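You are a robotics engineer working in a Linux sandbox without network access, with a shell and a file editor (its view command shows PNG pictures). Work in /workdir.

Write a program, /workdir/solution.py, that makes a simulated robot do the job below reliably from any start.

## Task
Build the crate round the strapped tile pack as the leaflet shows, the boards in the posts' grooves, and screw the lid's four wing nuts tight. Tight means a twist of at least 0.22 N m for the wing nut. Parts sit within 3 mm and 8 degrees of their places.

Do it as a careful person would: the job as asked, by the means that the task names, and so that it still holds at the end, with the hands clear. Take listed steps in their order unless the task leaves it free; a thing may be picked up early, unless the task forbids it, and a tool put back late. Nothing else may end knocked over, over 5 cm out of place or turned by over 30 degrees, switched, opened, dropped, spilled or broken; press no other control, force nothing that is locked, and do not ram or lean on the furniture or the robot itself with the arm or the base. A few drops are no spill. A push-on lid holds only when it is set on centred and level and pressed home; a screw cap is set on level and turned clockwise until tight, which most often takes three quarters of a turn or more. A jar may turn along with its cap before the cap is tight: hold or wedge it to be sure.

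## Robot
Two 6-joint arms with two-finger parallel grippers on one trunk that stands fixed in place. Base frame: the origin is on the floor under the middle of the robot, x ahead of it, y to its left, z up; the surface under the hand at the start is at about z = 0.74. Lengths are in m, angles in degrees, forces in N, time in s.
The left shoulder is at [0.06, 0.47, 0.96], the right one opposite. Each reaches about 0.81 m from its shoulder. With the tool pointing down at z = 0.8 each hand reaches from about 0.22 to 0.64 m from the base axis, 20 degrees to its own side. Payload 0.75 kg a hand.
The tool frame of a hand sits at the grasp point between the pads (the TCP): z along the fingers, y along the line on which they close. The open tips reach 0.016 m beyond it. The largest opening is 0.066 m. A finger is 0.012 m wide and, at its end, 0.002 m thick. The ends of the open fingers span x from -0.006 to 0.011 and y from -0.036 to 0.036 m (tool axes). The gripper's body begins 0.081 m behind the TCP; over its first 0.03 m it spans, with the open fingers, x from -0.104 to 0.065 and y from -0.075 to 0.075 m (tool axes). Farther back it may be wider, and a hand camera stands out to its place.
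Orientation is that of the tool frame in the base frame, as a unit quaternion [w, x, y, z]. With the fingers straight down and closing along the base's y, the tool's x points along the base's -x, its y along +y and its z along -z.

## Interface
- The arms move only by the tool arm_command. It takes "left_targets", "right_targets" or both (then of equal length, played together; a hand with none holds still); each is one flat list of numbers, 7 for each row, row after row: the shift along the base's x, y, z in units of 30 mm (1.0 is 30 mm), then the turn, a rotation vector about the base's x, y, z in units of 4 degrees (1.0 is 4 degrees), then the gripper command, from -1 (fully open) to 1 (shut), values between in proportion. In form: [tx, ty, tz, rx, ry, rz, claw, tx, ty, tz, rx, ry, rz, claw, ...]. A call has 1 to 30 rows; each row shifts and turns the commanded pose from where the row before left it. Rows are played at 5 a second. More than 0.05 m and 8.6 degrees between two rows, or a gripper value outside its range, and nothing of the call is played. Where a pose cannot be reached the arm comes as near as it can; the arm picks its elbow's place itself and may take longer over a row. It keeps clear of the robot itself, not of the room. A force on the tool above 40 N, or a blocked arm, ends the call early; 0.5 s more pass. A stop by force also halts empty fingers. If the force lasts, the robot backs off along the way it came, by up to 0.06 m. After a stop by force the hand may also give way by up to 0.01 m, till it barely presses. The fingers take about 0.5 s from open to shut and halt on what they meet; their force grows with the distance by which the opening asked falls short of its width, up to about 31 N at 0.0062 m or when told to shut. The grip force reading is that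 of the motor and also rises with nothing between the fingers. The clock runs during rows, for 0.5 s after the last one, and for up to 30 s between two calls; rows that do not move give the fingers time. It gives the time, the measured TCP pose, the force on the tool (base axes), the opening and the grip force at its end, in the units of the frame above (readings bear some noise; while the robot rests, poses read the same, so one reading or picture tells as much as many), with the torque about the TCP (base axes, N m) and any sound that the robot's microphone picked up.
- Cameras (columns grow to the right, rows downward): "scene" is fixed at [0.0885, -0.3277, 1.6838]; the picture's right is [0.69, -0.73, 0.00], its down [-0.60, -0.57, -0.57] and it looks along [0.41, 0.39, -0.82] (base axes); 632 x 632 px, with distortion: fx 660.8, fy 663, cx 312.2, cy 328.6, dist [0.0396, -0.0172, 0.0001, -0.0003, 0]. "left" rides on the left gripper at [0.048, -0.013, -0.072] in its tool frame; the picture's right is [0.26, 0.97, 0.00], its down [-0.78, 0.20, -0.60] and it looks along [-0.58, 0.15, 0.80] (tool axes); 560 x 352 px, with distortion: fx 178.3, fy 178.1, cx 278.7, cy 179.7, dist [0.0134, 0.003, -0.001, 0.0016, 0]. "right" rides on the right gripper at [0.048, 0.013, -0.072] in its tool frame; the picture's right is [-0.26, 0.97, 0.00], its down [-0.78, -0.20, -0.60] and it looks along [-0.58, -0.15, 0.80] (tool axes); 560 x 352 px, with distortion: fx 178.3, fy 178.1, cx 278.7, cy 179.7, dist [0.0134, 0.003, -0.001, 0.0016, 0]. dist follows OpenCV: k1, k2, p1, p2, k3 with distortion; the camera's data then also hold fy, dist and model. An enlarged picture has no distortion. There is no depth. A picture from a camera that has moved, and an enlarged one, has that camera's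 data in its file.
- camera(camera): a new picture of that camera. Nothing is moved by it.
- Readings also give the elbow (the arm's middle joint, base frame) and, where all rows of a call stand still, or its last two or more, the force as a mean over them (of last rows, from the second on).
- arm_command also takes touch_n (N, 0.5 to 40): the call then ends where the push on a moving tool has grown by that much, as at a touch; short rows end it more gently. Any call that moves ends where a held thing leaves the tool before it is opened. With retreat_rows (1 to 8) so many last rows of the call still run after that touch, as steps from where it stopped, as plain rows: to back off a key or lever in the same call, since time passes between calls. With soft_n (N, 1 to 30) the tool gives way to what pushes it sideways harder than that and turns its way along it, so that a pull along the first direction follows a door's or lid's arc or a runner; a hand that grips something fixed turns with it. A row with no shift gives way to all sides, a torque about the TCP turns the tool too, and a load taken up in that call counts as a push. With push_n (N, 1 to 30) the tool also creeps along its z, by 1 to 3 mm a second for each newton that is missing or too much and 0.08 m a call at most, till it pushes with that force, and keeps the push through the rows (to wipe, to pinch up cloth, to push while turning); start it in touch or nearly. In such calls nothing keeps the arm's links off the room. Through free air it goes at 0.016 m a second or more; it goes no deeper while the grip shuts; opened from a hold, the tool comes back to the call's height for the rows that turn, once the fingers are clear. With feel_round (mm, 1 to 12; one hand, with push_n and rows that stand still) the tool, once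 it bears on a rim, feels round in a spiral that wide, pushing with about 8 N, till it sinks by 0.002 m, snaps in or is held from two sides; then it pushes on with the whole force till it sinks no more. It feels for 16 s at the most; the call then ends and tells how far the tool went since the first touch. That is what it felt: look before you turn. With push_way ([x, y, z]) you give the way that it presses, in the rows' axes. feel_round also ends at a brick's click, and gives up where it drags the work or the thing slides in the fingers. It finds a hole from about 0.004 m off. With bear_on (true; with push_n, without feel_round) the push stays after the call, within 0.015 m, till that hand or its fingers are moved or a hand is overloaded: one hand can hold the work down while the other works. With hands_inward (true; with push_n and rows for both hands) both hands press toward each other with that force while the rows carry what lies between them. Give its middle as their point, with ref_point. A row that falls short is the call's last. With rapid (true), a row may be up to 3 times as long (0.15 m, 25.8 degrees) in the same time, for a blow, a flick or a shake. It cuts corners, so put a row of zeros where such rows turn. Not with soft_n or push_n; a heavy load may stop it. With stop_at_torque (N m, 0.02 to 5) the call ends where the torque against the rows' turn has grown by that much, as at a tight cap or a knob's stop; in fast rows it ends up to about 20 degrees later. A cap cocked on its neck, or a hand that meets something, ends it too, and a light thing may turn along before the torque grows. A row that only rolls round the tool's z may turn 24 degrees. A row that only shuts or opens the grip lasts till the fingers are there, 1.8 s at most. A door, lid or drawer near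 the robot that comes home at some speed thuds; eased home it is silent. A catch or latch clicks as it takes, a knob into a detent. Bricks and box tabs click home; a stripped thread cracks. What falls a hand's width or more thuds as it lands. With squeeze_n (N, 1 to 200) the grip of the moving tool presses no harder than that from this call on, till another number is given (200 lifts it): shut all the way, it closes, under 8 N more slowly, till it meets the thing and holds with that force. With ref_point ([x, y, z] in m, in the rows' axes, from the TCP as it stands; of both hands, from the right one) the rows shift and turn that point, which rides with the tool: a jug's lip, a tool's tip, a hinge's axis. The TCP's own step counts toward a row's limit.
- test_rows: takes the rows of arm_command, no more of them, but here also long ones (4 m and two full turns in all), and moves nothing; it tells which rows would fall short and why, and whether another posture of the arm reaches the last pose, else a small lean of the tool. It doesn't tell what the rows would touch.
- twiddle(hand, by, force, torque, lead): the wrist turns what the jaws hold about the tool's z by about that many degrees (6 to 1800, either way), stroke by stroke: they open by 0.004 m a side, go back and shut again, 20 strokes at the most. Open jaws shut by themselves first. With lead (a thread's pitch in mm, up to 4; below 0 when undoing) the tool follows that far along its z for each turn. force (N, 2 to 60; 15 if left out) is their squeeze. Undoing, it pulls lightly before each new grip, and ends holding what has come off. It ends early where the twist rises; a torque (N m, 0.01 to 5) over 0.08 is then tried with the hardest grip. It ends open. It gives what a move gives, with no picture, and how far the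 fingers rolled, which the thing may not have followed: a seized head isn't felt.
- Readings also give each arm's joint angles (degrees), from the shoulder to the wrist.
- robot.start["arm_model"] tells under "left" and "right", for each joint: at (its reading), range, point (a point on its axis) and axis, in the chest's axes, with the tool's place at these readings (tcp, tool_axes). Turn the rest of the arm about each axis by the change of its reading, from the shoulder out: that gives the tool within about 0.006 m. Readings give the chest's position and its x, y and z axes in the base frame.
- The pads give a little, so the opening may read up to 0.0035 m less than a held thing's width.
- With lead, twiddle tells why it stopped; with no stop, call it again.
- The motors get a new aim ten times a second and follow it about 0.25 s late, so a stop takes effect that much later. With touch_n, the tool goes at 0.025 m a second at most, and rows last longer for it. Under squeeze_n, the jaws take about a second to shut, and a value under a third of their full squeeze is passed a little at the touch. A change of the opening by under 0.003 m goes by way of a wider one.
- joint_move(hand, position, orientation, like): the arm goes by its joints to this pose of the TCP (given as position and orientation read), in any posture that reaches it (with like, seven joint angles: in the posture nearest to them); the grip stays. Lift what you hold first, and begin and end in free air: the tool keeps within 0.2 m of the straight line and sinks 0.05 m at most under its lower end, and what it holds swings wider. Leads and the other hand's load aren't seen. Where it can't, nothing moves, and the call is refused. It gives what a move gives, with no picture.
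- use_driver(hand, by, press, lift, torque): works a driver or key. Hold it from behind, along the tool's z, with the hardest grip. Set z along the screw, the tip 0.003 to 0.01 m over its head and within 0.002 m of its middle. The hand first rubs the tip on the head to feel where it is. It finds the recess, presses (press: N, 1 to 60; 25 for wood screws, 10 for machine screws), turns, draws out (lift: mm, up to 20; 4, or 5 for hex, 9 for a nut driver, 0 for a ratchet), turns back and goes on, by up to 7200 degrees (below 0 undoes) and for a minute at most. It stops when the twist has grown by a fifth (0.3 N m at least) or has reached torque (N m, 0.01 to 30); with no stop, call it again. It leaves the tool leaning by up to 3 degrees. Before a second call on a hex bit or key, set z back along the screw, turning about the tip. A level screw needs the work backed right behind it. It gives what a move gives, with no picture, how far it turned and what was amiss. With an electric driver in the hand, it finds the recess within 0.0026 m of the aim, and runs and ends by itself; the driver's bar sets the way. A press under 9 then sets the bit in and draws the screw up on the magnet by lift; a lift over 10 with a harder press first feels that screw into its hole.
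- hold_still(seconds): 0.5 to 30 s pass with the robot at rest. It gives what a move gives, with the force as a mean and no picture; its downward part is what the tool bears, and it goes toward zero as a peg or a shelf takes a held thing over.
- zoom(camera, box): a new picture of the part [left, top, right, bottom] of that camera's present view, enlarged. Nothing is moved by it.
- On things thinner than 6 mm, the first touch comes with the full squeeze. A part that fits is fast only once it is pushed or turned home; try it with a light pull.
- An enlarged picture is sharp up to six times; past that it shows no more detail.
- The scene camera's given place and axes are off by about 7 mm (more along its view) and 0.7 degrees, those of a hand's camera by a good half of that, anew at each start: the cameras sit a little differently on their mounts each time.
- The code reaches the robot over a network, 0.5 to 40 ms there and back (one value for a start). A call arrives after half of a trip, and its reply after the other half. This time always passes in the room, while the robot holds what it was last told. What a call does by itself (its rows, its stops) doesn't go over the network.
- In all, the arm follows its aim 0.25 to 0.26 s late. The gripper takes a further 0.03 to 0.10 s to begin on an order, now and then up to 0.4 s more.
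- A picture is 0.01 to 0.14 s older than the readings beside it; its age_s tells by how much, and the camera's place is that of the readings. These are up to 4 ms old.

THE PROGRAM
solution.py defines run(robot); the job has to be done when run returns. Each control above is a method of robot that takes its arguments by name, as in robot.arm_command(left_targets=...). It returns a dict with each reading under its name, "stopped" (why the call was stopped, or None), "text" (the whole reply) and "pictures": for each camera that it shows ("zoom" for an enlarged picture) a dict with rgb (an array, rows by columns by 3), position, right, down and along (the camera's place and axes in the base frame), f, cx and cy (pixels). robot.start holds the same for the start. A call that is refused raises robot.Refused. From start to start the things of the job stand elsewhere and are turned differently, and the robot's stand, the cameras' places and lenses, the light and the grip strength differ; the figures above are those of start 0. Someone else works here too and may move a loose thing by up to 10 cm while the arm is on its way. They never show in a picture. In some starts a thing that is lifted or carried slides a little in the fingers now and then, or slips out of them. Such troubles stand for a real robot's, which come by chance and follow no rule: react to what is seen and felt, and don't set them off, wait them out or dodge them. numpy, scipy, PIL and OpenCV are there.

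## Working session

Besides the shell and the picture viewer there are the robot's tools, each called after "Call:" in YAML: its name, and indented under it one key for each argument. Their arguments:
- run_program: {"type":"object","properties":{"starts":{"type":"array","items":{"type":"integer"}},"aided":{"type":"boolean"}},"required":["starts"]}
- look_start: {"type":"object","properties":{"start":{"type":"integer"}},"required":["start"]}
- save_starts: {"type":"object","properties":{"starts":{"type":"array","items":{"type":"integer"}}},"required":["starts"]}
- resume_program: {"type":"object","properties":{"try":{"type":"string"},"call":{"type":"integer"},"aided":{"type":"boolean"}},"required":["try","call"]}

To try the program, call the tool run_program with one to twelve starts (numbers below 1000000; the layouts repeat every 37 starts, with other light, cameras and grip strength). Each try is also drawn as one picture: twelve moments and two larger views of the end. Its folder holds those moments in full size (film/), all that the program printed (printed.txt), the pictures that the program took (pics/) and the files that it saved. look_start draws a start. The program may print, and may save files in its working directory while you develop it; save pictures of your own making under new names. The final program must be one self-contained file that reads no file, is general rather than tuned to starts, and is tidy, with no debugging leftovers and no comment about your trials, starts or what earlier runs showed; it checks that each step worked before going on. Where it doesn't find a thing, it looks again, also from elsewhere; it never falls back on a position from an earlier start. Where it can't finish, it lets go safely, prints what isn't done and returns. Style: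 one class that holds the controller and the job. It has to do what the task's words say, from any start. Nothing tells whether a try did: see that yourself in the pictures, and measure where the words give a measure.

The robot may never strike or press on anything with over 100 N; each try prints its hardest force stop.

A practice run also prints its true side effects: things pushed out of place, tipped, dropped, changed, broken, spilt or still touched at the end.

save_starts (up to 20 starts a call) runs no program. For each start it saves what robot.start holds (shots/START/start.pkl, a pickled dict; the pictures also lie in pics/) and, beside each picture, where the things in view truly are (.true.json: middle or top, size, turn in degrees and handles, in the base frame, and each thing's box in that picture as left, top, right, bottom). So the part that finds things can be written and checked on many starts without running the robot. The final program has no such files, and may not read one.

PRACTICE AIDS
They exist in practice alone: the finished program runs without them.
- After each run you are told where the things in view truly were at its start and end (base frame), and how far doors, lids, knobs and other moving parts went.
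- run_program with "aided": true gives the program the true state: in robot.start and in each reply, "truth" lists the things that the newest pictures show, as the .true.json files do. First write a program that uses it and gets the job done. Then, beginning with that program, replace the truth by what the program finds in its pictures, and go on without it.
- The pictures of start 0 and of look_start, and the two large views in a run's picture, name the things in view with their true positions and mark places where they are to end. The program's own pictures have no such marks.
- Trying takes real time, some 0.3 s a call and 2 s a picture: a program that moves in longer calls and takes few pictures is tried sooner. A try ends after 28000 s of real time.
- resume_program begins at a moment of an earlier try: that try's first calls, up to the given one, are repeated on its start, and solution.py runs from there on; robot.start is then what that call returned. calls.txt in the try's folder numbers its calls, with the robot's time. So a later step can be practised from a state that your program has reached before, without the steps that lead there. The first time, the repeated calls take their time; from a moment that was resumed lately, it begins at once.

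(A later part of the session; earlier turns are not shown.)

Call:
run_program:
  starts: [34,35,21,23,0,2,5,8,10,16,33,36]

```text
start 34: the program ran to its end; ended at 2121 s after 1349 calls; force stops 0; side effects: none; picture: runs/047_start34/film.png
truly, at the start (base frame, m): crate base middle [0.527, 0.061, 0.815], turned -2.0 degrees; strapped tile pack middle [0.401, 0.478, 0.79], turned -30.0 degrees; grooved post middle [0.313, 0.224, 0.792], turned 145.0 degrees; grooved post middle [0.342, 0.369, 0.792], turned 78.0 degrees; grooved post middle [0.409, 0.189, 0.792], turned -157.0 degrees; grooved post middle [0.312, 0.007, 0.792], turned 137.0 degrees; long side board middle [0.475, 0.255, 0.774], turned -80.0 degrees; long side board middle [0.515, 0.262, 0.774], turned -80.0 degrees; long side board middle [0.554, 0.269, 0.774], turned -80.0 degrees; long side board middle [0.594, 0.275, 0.774], turned -80.0 degrees; short side board middle [0.311, -0.241, 0.774], turned -3.0 degrees; short side board middle [0.313, -0.201, 0.774], turned -3.0 degrees; short side board middle [0.315, -0.161, 0.774], turned -3.0 degrees; short side board middle [0.317, -0.121, 0.774], turned -3.0 degrees; crate lid middle [0.54, -0.156, 0.756], turned -102.0 degrees; wing nut middle [0.351, -0.44, 0.75], turned 64.0 degrees
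truly, at the end (base frame, m): crate base middle [0.344, 0.043, 0.815], turned -19.0 degrees; strapped tile pack middle [0.345, 0.043, 0.818], turned 161.0 degrees; grooved post middle [0.291, 0.119, 0.82], turned -110.0 degrees; grooved post middle [0.433, 0.071, 0.82], turned 161.0 degrees; grooved post middle [0.397, -0.034, 0.82], turned 69.0 degrees; grooved post middle [0.256, 0.016, 0.82], turned -15.0 degrees; long side board middle [0.327, -0.008, 0.794], turned 160.0 degrees; long side board middle [0.362, 0.095, 0.846], turned 161.0 degrees; long side board middle [0.362, 0.095, 0.794], turned 161.0 degrees; long side board middle [0.327, -0.008, 0.846], turned -20.0 degrees; short side board middle [0.415, 0.019, 0.794], turned -109.0 degrees; short side board middle [0.273, 0.068, 0.794], turned -109.0 degrees; short side board middle [0.273, 0.068, 0.846], turned -109.0 degrees; crate lid middle [0.343, 0.043, 0.888], turned 161.0 degrees; wing nut middle [0.351, -0.44, 0.75], turned 64.0 degrees; wing nut middle [0.255, 0.016, 0.89], turned 150.0 degrees
1169 1597s TROUBLE the nut is not down on the lid ['<lambda>', 'fill_seat', 'tighten']
1302 1988s TROUBLE the nut does not get tight ['<lambda>', 'fill_seat', 'tighten', 'run_down']
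1312 2006s TROUBLE the crate is not where it was ['<lambda>', 'fill_seat', 'tighten', 'measure', 'lose']
1330 2061s TROUBLE the crate is not to be seen ['find_crate']
1348 2116s TROUBLE the crate is not to be seen ['find_crate']
Not done: the wing nuts, because the crate is not to be seen.
1349 2121s seated 15 cpu 190

start 35: the program ran to its end; ended at 2244 s after 1512 calls; force stops 0; side effects: none; picture: runs/047_start35/film.png
truly, at the start (base frame, m): crate base middle [0.415, 0.085, 0.815], turned -87.0 degrees; strapped tile pack middle [0.34, 0.39, 0.79], turned 29.0 degrees; grooved post middle [0.583, 0.132, 0.792], turned 3.0 degrees; grooved post middle [0.529, 0.438, 0.792], turned 49.0 degrees; grooved post middle [0.414, 0.232, 0.792], turned -105.0 degrees; grooved post middle [0.246, 0.161, 0.792], turned -83.0 degrees; long side board middle [0.473, 0.3, 0.774], turned -97.0 degrees; long side board middle [0.512, 0.295, 0.774], turned -97.0 degrees; long side board middle [0.552, 0.291, 0.774], turned -97.0 degrees; long side board middle [0.592, 0.286, 0.774], turned -97.0 degrees; short side board middle [0.306, -0.294, 0.774], turned -4.0 degrees; short side board middle [0.31, -0.254, 0.774], turned -4.0 degrees; short side board middle [0.313, -0.215, 0.774], turned -4.0 degrees; short side board middle [0.316, -0.175, 0.774], turned -4.0 degrees; crate lid middle [0.465, -0.195, 0.756], turned -90.0 degrees; wing nut middle [0.282, -0.003, 0.75], turned -9.0 degrees
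truly, at the end (base frame, m): crate base middle [0.324, 0.017, 0.815], turned -123.0 degrees; strapped tile pack middle [0.323, 0.017, 0.818], turned 57.0 degrees; grooved post middle [0.33, -0.075, 0.82], turned 61.0 degrees; grooved post middle [0.237, -0.016, 0.82], turned -35.0 degrees; grooved post middle [0.318, 0.11, 0.82], turned -125.0 degrees; grooved post middle [0.411, 0.051, 0.82], turned 147.0 degrees; long side board middle [0.278, 0.046, 0.794], turned 58.0 degrees; long side board middle [0.37, -0.011, 0.794], turned 57.0 degrees; long side board middle [0.278, 0.046, 0.846], turned 58.0 degrees; long side board middle [0.371, -0.011, 0.846], turned -123.0 degrees; short side board middle [0.364, 0.081, 0.794], turned -32.0 degrees; short side board middle [0.364, 0.081, 0.846], turned -32.0 degrees; crate lid middle [0.324, 0.016, 0.888], turned 57.0 degrees; wing nut middle [0.411, 0.05, 0.89], turned -72.0 degrees; wing nut middle [0.318, 0.11, 0.89], turned -112.0 degrees; wing nut middle [0.237, -0.016, 0.89], turned -7.0 degrees
1512 2244s seated 18 cpu 159

start 21: the program ran to its end; ended at 1430 s after 989 calls; force stops 0; side effects: none; picture: runs/047_start21/film.png
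truly, at the start (base frame, m): crate base middle [0.541, -0.067, 0.815], turned -172.0 degrees; strapped tile pack middle [0.498, 0.304, 0.79], turned 13.0 degrees; grooved post middle [0.439, 0.077, 0.792], turned -133.0 degrees; grooved post middle [0.379, 0.297, 0.792], turned 159.0 degrees; grooved post middle [0.296, -0.043, 0.792], turned -61.0 degrees; grooved post middle [0.355, 0.227, 0.792], turned -65.0 degrees; long side board middle [0.525, 0.123, 0.774], turned -68.0 degrees; long side board middle [0.562, 0.138, 0.774], turned -68.0 degrees; long side board middle [0.599, 0.153, 0.774], turned -68.0 degrees; long side board middle [0.636, 0.168, 0.774], turned -68.0 degrees; short side board middle [0.319, -0.225, 0.774], turned 7.0 degrees; short side board middle [0.314, -0.185, 0.774], turned 7.0 degrees; short side board middle [0.309, -0.145, 0.774], turned 7.0 degrees; short side board middle [0.304, -0.106, 0.774], turned 7.0 degrees; crate lid middle [0.484, -0.292, 0.756], turned -100.0 degrees; wing nut middle [0.267, -0.443, 0.75], turned 99.0 degrees
truly, at the end (base frame, m): crate base middle [0.343, 0.016, 0.815], turned 162.0 degrees; strapped tile pack middle [0.343, 0.016, 0.818], turned 162.0 degrees; grooved post middle [0.289, 0.092, 0.82], turned -106.0 degrees; grooved post middle [0.431, 0.046, 0.82], turned 162.0 degrees; grooved post middle [0.398, -0.059, 0.82], turned 73.0 degrees; grooved post middle [0.256, -0.012, 0.82], turned -15.0 degrees; long side board middle [0.36, 0.07, 0.794], turned 162.0 degrees; long side board middle [0.327, -0.036, 0.794], turned -19.0 degrees; long side board middle [0.327, -0.036, 0.846], turned -19.0 degrees; long side board middle [0.36, 0.07, 0.846], turned -18.0 degrees; short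 side board middle [0.415, -0.006, 0.846], turned -107.0 degrees; short side board middle [0.414, -0.005, 0.794], turned -107.0 degrees; short side board middle [0.272, 0.04, 0.794], turned -108.0 degrees; short side board middle [0.272, 0.04, 0.846], turned 72.0 degrees; crate lid middle [0.343, 0.015, 0.888], turned -18.0 degrees; wing nut middle [0.267, -0.443, 0.75], turned 99.0 degrees
224 318s TROUBLE the pack has slipped out of the fingers ['<lambda>', 'fill_seat', 'enter', 'errors_at_mouth', 'measure', 'check_grip', 'load', 'lose']
806 1045s TROUBLE the nut is not where it was ['<lambda>', 'fill_seat', 'pick', 'grasp', 'refit', 'lose']
933 1259s TROUBLE the crate is not where it was ['<lambda>', 'fill_seat', 'tighten', 'sits', 'measure', 'lose']
952 1314s TROUBLE the crate is not to be seen ['find_crate']
970 1370s TROUBLE the crate is not to be seen ['find_crate']
988 1425s TROUBLE the crate is not to be seen ['find_crate']
Not done: the wing nuts, because the crate is not to be seen.
989 1430s seated 15 cpu 158

start 23: the program ran to its end; ended at 2036 s after 1347 calls; force stops 0; side effects: none; picture: runs/047_start23/film.png
truly, at the start (base frame, m): crate base middle [0.357, 0.09, 0.815], turned 152.0 degrees; strapped tile pack middle [0.534, 0.452, 0.79], turned 29.0 degrees; grooved post middle [0.418, 0.247, 0.792], turned -138.0 degrees; grooved post middle [0.37, 0.512, 0.792], turned -73.0 degrees; grooved post middle [0.491, 0.294, 0.792], turned 9.0 degrees; long side board middle [0.31, 0.386, 0.774], turned -104.0 degrees; long side board middle [0.349, 0.377, 0.774], turned -104.0 degrees; long side board middle [0.388, 0.367, 0.774], turned -104.0 degrees; long side board middle [0.426, 0.357, 0.774], turned -104.0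 degrees; short side board middle [0.288, -0.19, 0.774], turned 2.0 degrees; short side board middle [0.286, -0.151, 0.774], turned 2.0 degrees; short side board middle [0.284, -0.111, 0.774], turned 2.0 degrees; short side board middle [0.283, -0.071, 0.774], turned 2.0 degrees; crate lid middle [0.457, -0.164, 0.756], turned -86.0 degrees; wing nut middle [0.614, -0.267, 0.75], turned -3.0 degrees; wing nut middle [0.228, -0.366, 0.75], turned 77.0 degrees
truly, at the end (base frame, m): crate base middle [0.338, 0.074, 0.815], turned -174.0 degrees; strapped tile pack middle [0.337, 0.074, 0.818], turned 7.0 degrees; grooved post middle [0.406, 0.137, 0.82], turned -175.0 degrees; grooved post middle [0.27, 0.01, 0.82], turned 7.0 degrees; grooved post middle [0.418, 0.028, 0.82], turned 92.0 degrees; grooved post middle [0.256, 0.12, 0.82], turned -84.0 degrees; long side board middle [0.33, 0.129, 0.846], turned -173.0 degrees; long side board middle [0.33, 0.129, 0.794], turned -173.0 degrees; long side board middle [0.344, 0.02, 0.794], turned -173.0 degrees; long side board middle [0.344, 0.019, 0.846], turned -173.0 degrees; short side board middle [0.263, 0.065, 0.794], turned 97.0 degrees; crate lid middle [0.337, 0.074, 0.888], turned -173.0 degrees; wing nut middle [0.614, -0.267, 0.75], turned -3.0 degrees; wing nut middle [0.228, -0.366, 0.75], turned 77.0 degrees; wing nut middle [0.263, -0.266, 0.75], turned 84.0 degrees; wing nut middle [0.418, 0.027, 0.89], turned -39.0 degrees
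1282 1840s TROUBLE the nut does not get tight ['<lambda>', 'fill_seat', 'tighten', 'run_down']
1292 1851s TROUBLE the crate is not where it was ['<lambda>', 'fill_seat', 'tighten', 'measure', 'lose']
1310 1910s TROUBLE the crate is not to be seen ['find_crate']
1328 1969s TROUBLE the crate is not to be seen ['find_crate']
1346 2029s TROUBLE the crate is not to be seen ['find_crate']
Not done: the wing nuts, because the crate is not to be seen.
1347 2036s seated 15 cpu 234

start 0: the program ran to its end; ended at 2217 s after 1435 calls; force stops 0; side effects: none; picture: runs/047_start0/film.png
truly, at the start (base frame, m): crate base middle [0.495, 0.088, 0.815], turned -89.0 degrees; strapped tile pack middle [0.549, 0.462, 0.79], turned -33.0 degrees; grooved post middle [0.455, 0.267, 0.792], turned 82.0 degrees; grooved post middle [0.348, 0.129, 0.792], turned -2.0 degrees; grooved post middle [0.674, 0.348, 0.792], turned 88.0 degrees; grooved post middle [0.503, 0.561, 0.792], turned 1.0 degrees; long side board middle [0.513, 0.277, 0.774], turned -91.0 degrees; long side board middle [0.553, 0.276, 0.774], turned -91.0 degrees; long side board middle [0.593, 0.275, 0.774], turned -91.0 degrees; long side board middle [0.633, 0.275, 0.774], turned -91.0 degrees; short side board middle [0.304, -0.133, 0.774], turned -20.0 degrees; short side board middle [0.318, -0.095, 0.774], turned -20.0 degrees; short side board middle [0.332, -0.058, 0.774], turned -20.0 degrees; short side board middle [0.346, -0.02, 0.774], turned -20.0 degrees; crate lid middle [0.53, -0.154, 0.756], turned 89.0 degrees; wing nut middle [0.361, -0.233, 0.75], turned -31.0 degrees
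truly, at the end (base frame, m): crate base middle [0.322, 0.147, 0.815], turned -85.0 degrees; strapped tile pack middle [0.322, 0.147, 0.818], turned 95.0 degrees; grooved post middle [0.273, 0.067, 0.82], turned 5.0 degrees; grooved post middle [0.383, 0.077, 0.82], turned 95.0 degrees; grooved post middle [0.369, 0.226, 0.82], turned -173.0 degrees; grooved post middle [0.261, 0.217, 0.82], turned -85.0 degrees; long side board middle [0.266, 0.142, 0.794], turned -85.0 degrees; long side board middle [0.376, 0.151, 0.794], turned -85.0 degrees; long side board middle [0.267, 0.142, 0.846], turned 95.0 degrees; long side board middle [0.376, 0.151, 0.846], turned 95.0 degrees; short side board middle [0.328, 0.072, 0.846], turned 5.0 degrees; short side board middle [0.315, 0.221, 0.794], turned 4.0 degrees; short side board middle [0.327, 0.072, 0.794], turned -175.0 degrees; short side board middle [0.315, 0.221, 0.846], turned -176.0 degrees; crate lid middle [0.322, 0.146, 0.888], turned 96.0 degrees; wing nut middle [0.26, 0.217, 0.89], turned 82.0 degrees
1275 1919s TROUBLE the crate is not where it was ['<lambda>', 'fill_seat', 'tighten', 'sits', 'measure', 'lose']
1435 2217s seated 18 cpu 138

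start 2: the program ran to its end; ended at 1679 s after 1107 calls; force stops 0; side effects: none; picture: runs/047_start2/film.png
truly, at the start (base frame, m): crate base middle [0.513, 0.061, 0.815], turned 171.0 degrees; strapped tile pack middle [0.555, 0.365, 0.79], turned 17.0 degrees; grooved post middle [0.353, 0.069, 0.792], turned 60.0 degrees; grooved post middle [0.429, 0.456, 0.792], turned -100.0 degrees; grooved post middle [0.275, 0.117, 0.792], turned -154.0 degrees; grooved post middle [0.403, 0.276, 0.792], turned -116.0 degrees; long side board middle [0.464, 0.244, 0.774], turned -93.0 degrees; long side board middle [0.504, 0.242, 0.774], turned -93.0 degrees; long side board middle [0.544, 0.24, 0.774], turned -93.0 degrees; long side board middle [0.584, 0.238, 0.774], turned -93.0 degrees; short side board middle [0.34, -0.269, 0.774], turned 7.0 degrees; short side board middle [0.336, -0.229, 0.774], turned 7.0 degrees; short side board middle [0.331, -0.189, 0.774], turned 7.0 degrees; short side board middle [0.326, -0.15, 0.774], turned 7.0 degrees; crate lid middle [0.483, -0.151, 0.756], turned 94.0 degrees; wing nut middle [0.254, -0.203, 0.75], turned 103.0 degrees
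truly, at the end (base frame, m): crate base middle [0.331, 0.027, 0.815], turned -118.0 degrees; grooved post middle [0.247, -0.014, 0.82], turned -28.0 degrees; grooved post middle [0.344, -0.065, 0.82], turned 59.0 degrees; grooved post middle [0.414, 0.067, 0.82], turned 154.0 degrees; grooved post middle [0.317, 0.119, 0.82], turned -116.0 degrees; long side board middle [0.282, 0.052, 0.794], turned 62.0 degrees; long side board middle [0.38, 0.001, 0.794], turned 63.0 degrees; long side board middle [0.282, 0.052, 0.846], turned 62.0 degrees; long side board middle [0.38, 0.001, 0.846], turned -118.0 degrees; short side board middle [0.366, 0.093, 0.794], turned 151.0 degrees; short side board middle [0.366, 0.093, 0.846], turned 151.0 degrees; short side board middle [0.296, -0.039, 0.846], turned -27.0 degrees; short side board middle [0.296, -0.039, 0.794], turned -27.0 degrees; crate lid middle [0.331, 0.026, 0.888], turned -118.0 degrees; wing nut middle [0.254, -0.203, 0.75], turned 103.0 degrees; wing nut middle [0.247, -0.014, 0.89], turned -176.0 degrees
1033 1444s TROUBLE the crate is not where it was ['<lambda>', 'fill_seat', 'tighten', 'sits', 'measure', 'lose']
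1052 1502s TROUBLE the crate is not to be seen ['find_crate']
1070 1558s TROUBLE the crate is not to be seen ['find_crate']
1088 1615s TROUBLE the crate is not to be seen ['find_crate']
1106 1673s TROUBLE the crate is not to be seen ['find_crate']
Not done: the wing nuts, because the crate is not to be seen.
1107 1679s seated 16 cpu 160

start 5: the program ran to its end; ended at 1462 s after 1003 calls; force stops 11, the hardest at 40 N; side effects: none; picture: runs/047_start5/film.png
truly, at the start (base frame, m): crate base middle [0.542, -0.078, 0.815], turned 87.0 degrees; strapped tile pack middle [0.66, 0.384, 0.79], turned 18.0 degrees; grooved post middle [0.401, 0.39, 0.792], turned -70.0 degrees; grooved post middle [0.388, 0.229, 0.792], turned -179.0 degrees; grooved post middle [0.415, 0.027, 0.792], turned -157.0 degrees; grooved post middle [0.423, 0.176, 0.792], turned -61.0 degrees; long side board middle [0.555, 0.248, 0.774], turned -88.0 degrees; long side board middle [0.595, 0.249, 0.774], turned -88.0 degrees; long side board middle [0.635, 0.251, 0.774], turned -88.0 degrees; long side board middle [0.675, 0.252, 0.774], turned -88.0 degrees; short side board middle [0.353, -0.322, 0.774], turned 0.0 degrees; short side board middle [0.353, -0.282, 0.774], turned 0.0 degrees; short side board middle [0.353, -0.242, 0.774], turned 0.0 degrees; short side board middle [0.353, -0.202, 0.774], turned 0.0 degrees; crate lid middle [0.597, -0.293, 0.756], turned -178.0 degrees; wing nut middle [0.405, -0.035, 0.75], turned 52.0 degrees
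truly, at the end (base frame, m): crate base middle [0.364, 0.004, 0.815], turned 96.0 degrees; strapped tile pack middle [0.365, 0.004, 0.818], turned -84.0 degrees; grooved post middle [0.318, -0.076, 0.82], turned 4.0 degrees; grooved post middle [0.411, 0.084, 0.871], turned 173.0 degrees; grooved post middle [0.426, -0.065, 0.82], turned 101.0 degrees; grooved post middle [0.302, 0.073, 0.82], turned -82.0 degrees; long side board middle [0.311, -0.002, 0.794], turned 96.0 degrees; long side board middle [0.583, 0.053, 0.766], turned -29.0 degrees; long side board middle [0.632, 0.251, 0.774], turned -89.0 degrees; long side board middle [0.672, 0.252, 0.774], turned -88.0 degrees; short side board middle [0.353, -0.323, 0.774], turned 0.0 degrees; short side board middle [0.353, -0.283, 0.774], turned 0.0 degrees; short side board middle [0.356, 0.079, 0.794], turned -174.0 degrees; short side board middle [0.372, -0.071, 0.794], turned 6.0 degrees; crate lid middle [0.597, -0.293, 0.756], turned -178.0 degrees; wing nut middle [0.612, -0.446, 0.75], turned 179.0 degrees
218 305s TROUBLE the left arm was stopped on its way ['<lambda>', 'fill_seat', 'approach', 'attend', 'travel']
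228 321s TROUBLE the left arm was stopped on its way ['empty_hands', 'set_down', 'travel']
643 858s TROUBLE the long board sticks on its way down ['<lambda>', 'fill_seat', 'let_down']
734 993s TROUBLE the long board has slid in the fingers ['<lambda>', 'fill_seat', 'enter', 'insist_on_grip']
804 1131s TROUBLE the long board sticks on its way down ['<lambda>', 'fill_seat', 'let_down']
922 1311s TROUBLE the long board sticks on its way down ['<lambda>', 'fill_seat', 'let_down']
986 1418s TROUBLE the long board sticks on its way down ['<lambda>', 'fill_seat', 'let_down']
Not done: the lower boards, the upper boards, the lid, the wing nuts, because the long board sticks on its way down.
1003 1462s seated 8 cpu 160

start 8: the program ran to its end; ended at 1600 s after 1132 calls; force stops 27, the hardest at 61 N; side effects: cr lid is still touched; cr nut1 is still touched; picture: runs/047_start8/film.png
truly, at the start (base frame, m): crate base middle [0.4, 0.048, 0.815], turned 176.0 degrees; strapped tile pack middle [0.423, 0.412, 0.79], turned 28.0 degrees; grooved post middle [0.27, 0.51, 0.792], turned -73.0 degrees; grooved post middle [0.353, 0.282, 0.792], turned -101.0 degrees; grooved post middle [0.591, 0.091, 0.792], turned -68.0 degrees; grooved post middle [0.559, 0.397, 0.792], turned 172.0 degrees; long side board middle [0.486, 0.269, 0.774], turned -109.0 degrees; long side board middle [0.523, 0.256, 0.774], turned -109.0 degrees; long side board middle [0.561, 0.243, 0.774], turned -109.0 degrees; long side board middle [0.599, 0.23, 0.774], turned -109.0 degrees; short side board middle [0.311, -0.256, 0.774], turned 10.0 degrees; short side board middle [0.304, -0.217, 0.774], turned 10.0 degrees; short side board middle [0.297, -0.178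, 0.774], turned 10.0 degrees; short side board middle [0.29, -0.138, 0.774], turned 10.0 degrees; crate lid middle [0.458, -0.175, 0.756], turned -93.0 degrees; wing nut middle [0.381, -0.353, 0.75], turned -72.0 degrees
truly, at the end (base frame, m): crate base middle [0.33, 0.179, 0.815], turned -61.0 degrees; strapped tile pack middle [0.33, 0.179, 0.818], turned 119.0 degrees; grooved post middle [0.342, 0.271, 0.82], turned -150.0 degrees; grooved post middle [0.246, 0.217, 0.82], turned -62.0 degrees; grooved post middle [0.415, 0.139, 0.82], turned 120.0 degrees; grooved post middle [0.319, 0.087, 0.82], turned 29.0 degrees; long side board middle [0.282, 0.152, 0.846], turned 120.0 degrees; long side board middle [0.378, 0.205, 0.794], turned 119.0 degrees; long side board middle [0.282, 0.151, 0.794], turned 120.0 degrees; long side board middle [0.378, 0.205, 0.846], turned -61.0 degrees; short side board middle [0.293, 0.244, 0.794], turned -151.0 degrees; short side board middle [0.293, 0.244, 0.846], turned -151.0 degrees; short side board middle [0.367, 0.113, 0.846], turned 29.0 degrees; short side board middle [0.367, 0.113, 0.794], turned 29.0 degrees; crate lid middle [0.332, 0.178, 0.888], turned 119.0 degrees; wing nut middle [0.415, 0.14, 0.89], turned 97.0 degrees
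1076 1525s TROUBLE the nut has not taken the thread ['<lambda>', 'fill_seat', 'start_nut']
1084 1541s TROUBLE the left arm was stopped on its way ['empty_hands', 'set_down', 'travel']
1090 1548s TROUBLE the left arm was stopped on its way ['empty_hands', 'set_down', 'travel']
1096 1556s TROUBLE the left arm was stopped on its way ['empty_hands', 'set_down', 'travel']
1102 1563s TROUBLE the left arm was stopped on its way ['empty_hands', 'set_down', 'travel']
Not done: the wing nuts, because the left arm was stopped on its way.
1108 1570s TROUBLE the left arm was stopped on its way ['empty_hands', 'set_down', 'travel']
1114 1578s TROUBLE the left arm was stopped on its way ['empty_hands', 'set_down', 'travel']
1120 1585s TROUBLE the left arm was stopped on its way ['empty_hands', 'set_down', 'travel']
1126 1593s TROUBLE the left arm was stopped on its way ['empty_hands', 'set_down', 'travel']
1132 1600s TROUBLE the left arm was stopped on its way ['empty_hands', 'set_down', 'travel']
The hands are not parked, because the left arm was stopped on its way.
1132 1600s seated 16 cpu 127

start 10: the program ran to its end; ended at 2262 s after 1666 calls; force stops 0; side effects: none; picture: runs/047_start10/film.png
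truly, at the start (base frame, m): crate base middle [0.288, -0.018, 0.815], turned 84.0 degrees; strapped tile pack middle [0.513, 0.381, 0.79], turned 6.0 degrees; grooved post middle [0.309, 0.151, 0.792], turned -102.0 degrees; grooved post middle [0.337, 0.266, 0.792], turned -144.0 degrees; grooved post middle [0.558, 0.097, 0.792], turned -120.0 degrees; grooved post middle [0.255, 0.135, 0.792], turned 94.0 degrees; long side board middle [0.424, 0.242, 0.774], turned -70.0 degrees; long side board middle [0.462, 0.256, 0.774], turned -70.0 degrees; long side board middle [0.499, 0.269, 0.774], turned -70.0 degrees; long side board middle [0.537, 0.282, 0.774], turned -70.0 degrees; short side board middle [0.361, -0.321, 0.774], turned 12.0 degrees; short side board middle [0.352, -0.282, 0.774], turned 12.0 degrees; short side board middle [0.344, -0.243, 0.774], turned 12.0 degrees; short side board middle [0.335, -0.204, 0.774], turned 12.0 degrees; crate lid middle [0.476, -0.036, 0.756], turned 92.0 degrees; wing nut middle [0.483, -0.3, 0.75], turned 30.0 degrees
truly, at the end (base frame, m): crate base middle [0.351, 0.026, 0.815], turned 73.0 degrees; grooved post middle [0.321, 0.113, 0.82], turned -111.0 degrees; grooved post middle [0.277, -0.03, 0.82], turned -16.0 degrees; grooved post middle [0.381, -0.062, 0.82], turned 73.0 degrees; grooved post middle [0.426, 0.081, 0.82], turned 160.0 degrees; long side board middle [0.403, 0.01, 0.794], turned 73.0 degrees; long side board middle [0.403, 0.009, 0.846], turned 73.0 degrees; long side board middle [0.298, 0.042, 0.846], turned -107.0 degrees; long side board middle [0.298, 0.042, 0.794], turned 73.0 degrees; short side board middle [0.373, 0.097, 0.846], turned 164.0 degrees; short side board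 middle [0.329, -0.046, 0.846], turned 163.0 degrees; short side board middle [0.373, 0.097, 0.794], turned 164.0 degrees; short side board middle [0.329, -0.046, 0.794], turned -18.0 degrees; crate lid middle [0.351, 0.026, 0.888], turned 72.0 degrees; wing nut middle [0.381, -0.062, 0.89], turned -27.0 degrees; wing nut middle [0.426, 0.081, 0.897], turned 38.0 degrees
1212 1721s TROUBLE the nut has not taken the thread ['<lambda>', 'fill_seat', 'start_nut']
1218 1742s TROUBLE the nut has slipped out of the fingers ['empty_hands', 'set_down', 'check_grip', 'load', 'lose']
1370 1926s TROUBLE not all parts are to be seen: nut ['search', 'survey']
1520 2101s TROUBLE not all parts are to be seen: nut ['search', 'survey']
1666 2262s TROUBLE not all parts are to be seen: nut ['search', 'survey']
Not done: the wing nuts, because not all parts are to be seen: nut.
1666 2262s seated 16 cpu 294

start 16: the program ran to its end; ended at 2614 s after 1577 calls; force stops 1, the hardest at 40 N; side effects: none; picture: runs/047_start16/film.png
truly, at the start (base frame, m): crate base middle [0.416, 0.108, 0.815], turned -3.0 degrees; strapped tile pack middle [0.458, 0.456, 0.79], turned 27.0 degrees; grooved post middle [0.333, 0.253, 0.792], turned 105.0 degrees; grooved post middle [0.479, 0.565, 0.792], turned -137.0 degrees; grooved post middle [0.288, 0.319, 0.792], turned 15.0 degrees; grooved post middle [0.29, 0.472, 0.792], turned 100.0 degrees; long side board middle [0.438, 0.312, 0.774], turned -106.0 degrees; long side board middle [0.477, 0.301, 0.774], turned -106.0 degrees; long side board middle [0.515, 0.29, 0.774], turned -106.0 degrees; long side board middle [0.554, 0.279, 0.774], turned -106.0 degrees; short side board middle [0.285, -0.195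, 0.774], turned 0.0 degrees; short side board middle [0.285, -0.155, 0.774], turned 0.0 degrees; short side board middle [0.285, -0.115, 0.774], turned 0.0 degrees; short side board middle [0.285, -0.075, 0.774], turned 0.0 degrees; crate lid middle [0.486, -0.115, 0.756], turned 178.0 degrees; wing nut middle [0.264, 0.108, 0.75], turned 20.0 degrees
truly, at the end (base frame, m): crate base middle [0.29, 0.117, 0.815], turned 3.0 degrees; strapped tile pack middle [0.289, 0.117, 0.818], turned -177.0 degrees; grooved post middle [0.217, 0.058, 0.82], turned 4.0 degrees; grooved post middle [0.362, 0.175, 0.82], turned -177.0 degrees; grooved post middle [0.213, 0.168, 0.82], turned -90.0 degrees; grooved post middle [0.368, 0.065, 0.82], turned 93.0 degrees; long side board middle [0.292, 0.062, 0.794], turned -178.0 degrees; long side board middle [0.287, 0.171, 0.794], turned -177.0 degrees; long side board middle [0.288, 0.171, 0.846], turned -177.0 degrees; long side board middle [0.293, 0.062, 0.846], turned -178.0 degrees; short side board middle [0.215, 0.113, 0.846], turned 93.0 degrees; short side board middle [0.365, 0.121, 0.846], turned 93.0 degrees; short side board middle [0.214, 0.113, 0.794], turned 93.0 degrees; crate lid middle [0.289, 0.118, 0.888], turned 3.0 degrees; wing nut middle [0.218, 0.058, 0.89], turned -155.0 degrees; wing nut middle [0.367, 0.066, 0.89], turned -163.0 degrees
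1356 2105s TROUBLE the nut is not down on the lid ['<lambda>', 'fill_seat', 'tighten']
1521 2515s TROUBLE the nut does not get tight ['<lambda>', 'fill_seat', 'tighten', 'run_down']
1535 2536s TROUBLE the crate is not where it was ['<lambda>', 'fill_seat', 'tighten', 'measure', 'lose']
1577 2614s seated 18 cpu 144

start 33: the program ran to its end; ended at 1235 s after 897 calls; force stops 0; side effects: none; picture: runs/047_start33/film.png
truly, at the start (base frame, m): crate base middle [0.467, 0.081, 0.815], turned -68.0 degrees; strapped tile pack middle [0.377, 0.479, 0.79], turned 18.0 degrees; grooved post middle [0.301, 0.264, 0.792], turned 58.0 degrees; grooved post middle [0.241, 0.013, 0.792], turned -107.0 degrees; grooved post middle [0.271, 0.077, 0.792], turned 167.0 degrees; grooved post middle [0.25, 0.321, 0.792], turned 53.0 degrees; long side board middle [0.446, 0.308, 0.774], turned -86.0 degrees; long side board middle [0.486, 0.311, 0.774], turned -86.0 degrees; long side board middle [0.526, 0.314, 0.774], turned -86.0 degrees; long side board middle [0.566, 0.317, 0.774], turned -86.0 degrees; short side board middle [0.302, -0.242, 0.774], turned 9.0 degrees; short side board middle [0.296, -0.203, 0.774], turned 9.0 degrees; short side board middle [0.29, -0.163, 0.774], turned 9.0 degrees; short side board middle [0.283, -0.124, 0.774], turned 9.0 degrees; crate lid middle [0.464, -0.388, 0.756], turned 100.0 degrees; wing nut middle [0.248, -0.447, 0.75], turned 64.0 degrees
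truly, at the end (base frame, m): crate base middle [0.296, 0.032, 0.815], turned -93.0 degrees; strapped tile pack middle [0.297, 0.033, 0.818], turned -93.0 degrees; grooved post middle [0.355, 0.104, 0.82], turned 178.0 degrees; grooved post middle [0.238, -0.04, 0.82], turned -6.0 degrees; grooved post middle [0.246, 0.11, 0.82], turned -98.0 degrees; grooved post middle [0.348, -0.046, 0.82], turned 87.0 degrees; long side board middle [0.242, 0.035, 0.846], turned 88.0 degrees; long side board middle [0.351, 0.03, 0.846], turned -93.0 degrees; long side board middle [0.242, 0.035, 0.794], turned 88.0 degrees; long side board middle [0.352, 0.03, 0.794], turned -93.0 degrees; short side board middle [0.301, 0.106, 0.846], turned 178.0 degrees; short side board middle [0.293, -0.043, 0.846], turned -3.0 degrees; short side board middle [0.293, -0.043, 0.794], turned -3.0 degrees; short side board middle [0.301, 0.106, 0.794], turned -2.0 degrees; crate lid middle [0.297, 0.031, 0.888], turned -93.0 degrees; wing nut middle [0.248, -0.447, 0.75], turned 64.0 degrees
806 1101s TROUBLE the lid has slid in the fingers ['<lambda>', 'fill_seat', 'enter', 'insist_on_grip']
862 1171s TROUBLE the right arm has met something ['<lambda>', 'fill_seat', 'pick', 'grasp', 'come_over']
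870 1184s TROUBLE the right arm has met something ['<lambda>', 'fill_seat', 'pick', 'grasp', 'come_over']
878 1197s TROUBLE the right arm has met something ['<lambda>', 'fill_seat', 'pick', 'grasp', 'come_over']
886 1210s TROUBLE the right arm has met something ['<lambda>', 'fill_seat', 'pick', 'grasp', 'come_over']
894 1224s TROUBLE the right arm has met something ['<lambda>', 'fill_seat', 'pick', 'grasp', 'come_over']
Not done: the wing nuts, because the right arm has met something.
897 1235s seated 14 cpu 124

start 36: the program ran to its end; ended at 2573 s after 1649 calls; force stops 0; side effects: none; picture: runs/047_start36/film.png
truly, at the start (base frame, m): crate base middle [0.526, -0.048, 0.815], turned 178.0 degrees; strapped tile pack middle [0.675, 0.414, 0.79], turned -18.0 degrees; grooved post middle [0.554, 0.396, 0.792], turned 87.0 degrees; grooved post middle [0.492, 0.412, 0.792], turned -105.0 degrees; grooved post middle [0.459, 0.22, 0.792], turned -107.0 degrees; grooved post middle [0.437, 0.098, 0.792], turned 162.0 degrees; long side board middle [0.528, 0.155, 0.774], turned -104.0 degrees; long side board middle [0.567, 0.146, 0.774], turned -104.0 degrees; long side board middle [0.606, 0.136, 0.774], turned -104.0 degrees; long side board middle [0.645, 0.127, 0.774], turned -104.0 degrees; short side board middle [0.459, -0.307, 0.774], turned 8.0 degrees; short side board middle [0.454, -0.267, 0.774], turned 8.0 degrees; short side board middle [0.448, -0.228, 0.774], turned 8.0 degrees; short side board middle [0.442, -0.188, 0.774], turned 8.0 degrees; crate lid middle [0.615, -0.245, 0.756], turned -90.0 degrees; wing nut middle [0.502, -0.495, 0.75], turned -130.0 degrees
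truly, at the end (base frame, m): crate base middle [0.391, 0.214, 0.815], turned 85.0 degrees; strapped tile pack middle [0.391, 0.213, 0.818], turned -95.0 degrees; grooved post middle [0.44, 0.135, 0.82], turned 82.0 degrees; grooved post middle [0.343, 0.293, 0.82], turned -93.0 degrees; grooved post middle [0.33, 0.144, 0.82], turned -5.0 degrees; grooved post middle [0.452, 0.284, 0.82], turned 177.0 degrees; short side board middle [0.385, 0.14, 0.846], turned 176.0 degrees; short side board middle [0.397, 0.288, 0.794], turned 175.0 degrees; short side board middle [0.385, 0.14, 0.794], turned -4.0 degrees; crate lid middle [0.391, 0.215, 0.888], turned 86.0 degrees; wing nut middle [0.44, 0.135, 0.89], turned -43.0 degrees; wing nut middle [0.342, 0.293, 0.89], turned -72.0 degrees; wing nut middle [0.33, 0.143, 0.89], turned 173.0 degrees; wing nut middle [0.452, 0.284, 0.89], turned -87.0 degrees; board holder middle [0.451, -0.248, 0.751], turned 8.0 degrees
848 1176s TROUBLE the long board is not where it was ['<lambda>', 'fill_seat', 'pick', 'grasp', 'refit', 'lose']
1649 2573s seated 18 cpu 149
```

```bash
cd /workdir/runs; n=$(grep -n "PLAN nut" 047_start34/log.txt | head -1 | cut -d: -f1); tail -n +$n 047_start34/log.txt | grep -v "  over" | cut -c1-175 | head -150
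```

```text
1031 1352s PLAN nut right tilt 0 [-75. -55. 140.] from [ 585.5 -364.4] short 0 cost 2.5
1034 1362s refit nut [-0.6  0.1  0.9][ 0.1 -0.  -0.9] 0.29/0.15/142
1039 1369s refit nut [-0.4  0.2  0.5][ 0.2 -0.  -0.3] 0.30/0.17/140
1040 1371s grasp [ 1.1 -0.2  1.2]
1041 1372s shut 36.9
1043 1374s grip right [-0.2 -1.   1. ][ 0.4  0.  -0. ] 0.51/0.40/115
1047 1387s grip right [-0.3 -0.5  0.6][-0.8  0.   0. ] 0.55/0.48/115
1050 1387s measure [0.9 0.2 0.1][-0. -0.  0.] 0.42/100 | [-0.2  0.7 -1.1][ 0.4  0.  -0. ] 0.49/346 | [-0. -0.  0.][-0.1  0.1 -0. ] 0.70/630 cam [0. 0. 0.][0. 0. 0.]
1050 1387s align [[ 1.1 -1.3 18.3]]
1055 1395s grip right [-0.3 -0.7  1.1][-0.5 -0.   0. ] 0.58/0.51/115
1058 1395s measure [ 0.9 -0.5  0.1][0. 0. 0.] 0.43/36 | [-0.2  0.8 -1. ][ 1.2 -0.  -0. ] 0.53/346 | [ 0.   0.  -0.1][-0.   0.1  0.1] 0.70/598 cam [0. 0. 0.][0. 0. 0.]
1058 1395s align [[ 1.2 -0.1  3.3]]
1065 1406s grip right [-0.3 -0.3  0.6][-0.2 -0.   0. ] 0.55/0.42/115
1068 1406s measure [ 1.2  0.1 -0.1][ 0.  0. -0.] 0.39/54 | [-0.2  0.3 -0.5][ 0.1  0.  -0. ] 0.51/348 | [ 0.   0.1 -0.1][-0.   0.1  0.1] 0.71/600 cam [0. 0. 0.][0. 0. 0.]
1068 1406s align [[-0.6 -0.4  4.3]]
1070 1408s grip right [-0.3 -0.3  0.4][-0.1 -0.   0. ] 0.58/0.50/115
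1073 1408s measure [ 0.9 -0.2  0. ][-0. -0.  0.] 0.48/6 | [-0.2  0.3 -0.5][ 0.5 -0.  -0. ] 0.50/348 | [ 0.   0.  -0.1][-0.   0.1  0.1] 0.71/569 cam [0. 0. 0.][0. 0. 0.]
1073 1408s align [[ 0.6 -0.2 -3. ]]
1075 1414s grip right [-0.2 -0.5  1.5][-1.3 -0.1  0.1] 0.52/0.39/115
1078 1414s measure [ 0.1 -0.   0. ][-0. -0. -0.] 0.16/8 | [-0.2  0.1 -0.3][-0.  -0.1  0.1] 0.50/402 | [ 0.  -0.   0.2][-0.1 -0.2 -0. ] 0.70/531 cam [0. 0. 0.][0. 0. 0.]
1078 1414s align [[ 0.4 -1.  -3.8]]
1085 1426s hold left [-2.1  2.5  1.7][-0.9 -1.4  0.7] dz 1.0 F [-8.0, 6.5, 15.0] cost 3.5 [ 45.  62. 140.] tilt 62
1092 1439s stroke [-1.3 -1.4 20.9] q5 145 twist 0.10 gap 21.8 Fo [-2.2, 1.7, 14.7] 
1098 1451s stroke [-0.1 -0.3 21.2] q5 145 twist 0.10 gap 21.5 Fo [-1.8, 1.5, 15.4] 
1103 1461s stroke [-0.6 -0.3 20.8] q5 144 twist 0.02 gap 21.8 Fo [0.1, 0.6, 14.7] 
1110 1475s stroke [-1.4 -1.  20.2] q5 145 twist 0.10 gap 22.0 Fo [-0.4, 0.5, 14.7] 
1115 1485s stroke [-0.6 -0.9 20.8] q5 144 twist 0.06 gap 22.0 Fo [-0.3, 0.5, 15.0] 
1120 1495s stroke [-0.2 -1.7 20.3] q5 145 twist 0.05 gap 24.0 Fo [-0.3, 1.0, 13.5] 
1126 1507s stroke [-0.3 -1.6 20.1] q5 144 twist -0.00 gap 21.8 Fo [-0.6, -0.1, 15.1] 
1132 1519s stroke [-1.3 -0.8 21. ] q5 144 twist 0.07 gap 21.5 Fo [0.0, 0.6, 14.6] 
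1138 1531s stroke [-0.3 -1.6 20.8] q5 144 twist 0.13 gap 21.5 Fo [0.5, -0.4, 14.7] 
1144 1553s stroke [-0.7 -0.2 19.2] q5 144 twist 0.11 gap 21.7 Fo [0.2, 1.2, 14.6] 
1150 1579s stopped stopped in row 28 (right hand): the torque grew by the amount asked; the commanded pose is now the measured one
1151 1580s stroke [ 0.4 -1.6 18.2] q5 132 twist 0.03 gap 21.9 Fo [5.6, -2.5, 4.0] stopped in row 28 (right hand): the torque grew by the amoun
1153 1581s stopped stopped in row 1 (right hand): the held thing left the tool; the commanded pose is now the measured one
1154 1582s stroke [ 0.2 -1.6 18.3] q5 132 twist 0.01 gap 21.3 Fo [6.1, -1.9, 3.8] 
1155 1583s stroke [ 0.2 -1.6 18.3] q5 132 twist 0.25 gap 21.7 Fo [5.2, -2.0, 3.3] 
1156 1584s stroke [ 0.  -1.5 18.3] q5 134 twist 0.35 gap 21.9 Fo [5.9, -1.4, 3.2] 
1157 1585s stroke [-0.  -1.5 18.3] q5 136 twist 0.40 gap 21.9 Fo [3.6, -1.7, 4.0] 
1157 1585s tight 0.39705264702683435 0.08206436384409399
1169 1597s measure [-0.8  0.3 -0. ][-0. -0. -0.] 0.08/96 | [-0.1  0.2  1.4][ 0.  -0.1 -2.8] 0.07/530 | [-0.7 -0.3  0.8][-0.3  0.1 -1.1] 0.35/752 cam [0. 0. 0.][0. 0. 0.]
1169 1597s seated [-0.8 -0.6  1.4][ 0.  -0.1 58.7] 0.07
1169 1597s TROUBLE the nut is not down on the lid ['<lambda>', 'fill_seat', 'tighten']
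1177 1608s measure [-0.5 -0.1  0.1][-0. -0. -0.] 0.08/112 | [ 1.9 -1.4 -2.8][-0.  -0.   6.1] 0.12/496 | [ 0.2  0.  -0. ][0. 0. 0.] 0.41/926 cam [0. 0. 0.][0. 0. 0.]
1183 1623s hold left [-2.   2.4  0.4][-0.7 -0.7  1. ] dz 1.6 F [-1.0, 0.6, 14.2] cost 3.5 [ 45.  62. 140.] tilt 62
1191 1649s stroke [11.  -5.1 21.8] q5 144 twist 0.22 gap 20.1 Fo [-1.8, 1.5, 13.6] 
1193 1652s stopped stopped in row 4 (right hand): the arm was blocked (hand on something outside); the commanded pose is now the measured one
1199 1662s stroke [-0.  -0.9 20.1] q5 146 twist 0.01 gap 21.7 Fo [-2.4, 5.8, 4.7] 
1209 1688s stroke [-1.1 -0.8 18.5] q5 145 twist 0.00 gap 21.8 Fo [-0.7, 0.7, 3.4] 
1215 1708s stroke [-1.9 -1.3 17.8] q5 144 twist 0.00 gap 21.5 Fo [-0.8, 0.6, 4.1] 
1222 1729s stroke [-2.5 -0.3 18. ] q5 145 twist -0.00 gap 21.6 Fo [0.0, -0.5, 4.0] 
1230 1752s stroke [-1.8 -2.1 19. ] q5 145 twist 0.06 gap 21.2 Fo [-0.3, 0.1, 2.8] 
1236 1772s stroke [-1.3 -1.2 19. ] q5 144 twist 0.02 gap 21.2 Fo [-0.7, -0.4, 2.7] 
1242 1791s stroke [-2.3 -1.5 18.5] q5 145 twist 0.01 gap 21.2 Fo [-0.2, 0.4, 3.8] 
1248 1811s stroke [-1.8 -1.1 16. ] q5 145 twist 0.05 gap 21.4 Fo [-0.6, -0.1, 2.7] 
1254 1831s stroke [-3.  -0.8 16.1] q5 144 twist 0.03 gap 21.6 Fo [-0.2, -0.4, 3.3] 
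1260 1851s stroke [-2.7 -0.3 18.1] q5 144 twist 0.00 gap 21.5 Fo [0.3, 0.5, 3.2] 
1266 1871s stroke [-2.6 -1.3 18.3] q5 144 twist 0.00 gap 21.4 Fo [1.1, -0.2, 2.8] 
1272 1890s stroke [-2.3 -1.9 16.9] q5 144 twist 0.02 gap 21.4 Fo [-0.4, -0.6, 3.0] 
1278 1910s stroke [-1.6 -0.5 15.6] q5 144 twist 0.08 gap 21.2 Fo [0.1, -0.1, 3.3] 
1284 1929s stroke [-2.2 -1.8 15.5] q5 144 twist 0.02 gap 21.5 Fo [-1.1, 0.2, 2.7] 
1290 1949s stroke [-1.7 -1.4 16.5] q5 144 twist 0.01 gap 21.2 Fo [-0.3, -0.7, 3.6] 
1296 1968s stroke [-2.4 -2.7 16.7] q5 144 twist 0.03 gap 21.8 Fo [0.6, 0.5, 3.3] 
1302 1988s stroke [-1.6 -0.9 18. ] q5 144 twist 0.01 gap 21.3 Fo [0.7, -0.1, 3.3] 
1302 1988s TROUBLE the nut does not get tight ['<lambda>', 'fill_seat', 'tighten', 'run_down']
1312 2006s measure [0.6 0.3 0.1][-0.  0.  0.] 0.03/96 | [-0.2 -0.1  0.7][-0.1 -0.1 -2.6] 0.07/486 | [ 0.1  0.4 -0.2][ 0.  -0.2 -0.8] 0.22/875 cam [0. 0. 0.][0. 0. 0.]
1312 2006s TROUBLE the crate is not where it was ['<lambda>', 'fill_seat', 'tighten', 'measure', 'lose']
1330 2061s TROUBLE the crate is not to be seen ['find_crate']
1348 2116s TROUBLE the crate is not to be seen ['find_crate']
1349 2121s seated 15 cpu 190
```

View /workdir/runs/047_start34/dbg/1169_measure.jpg

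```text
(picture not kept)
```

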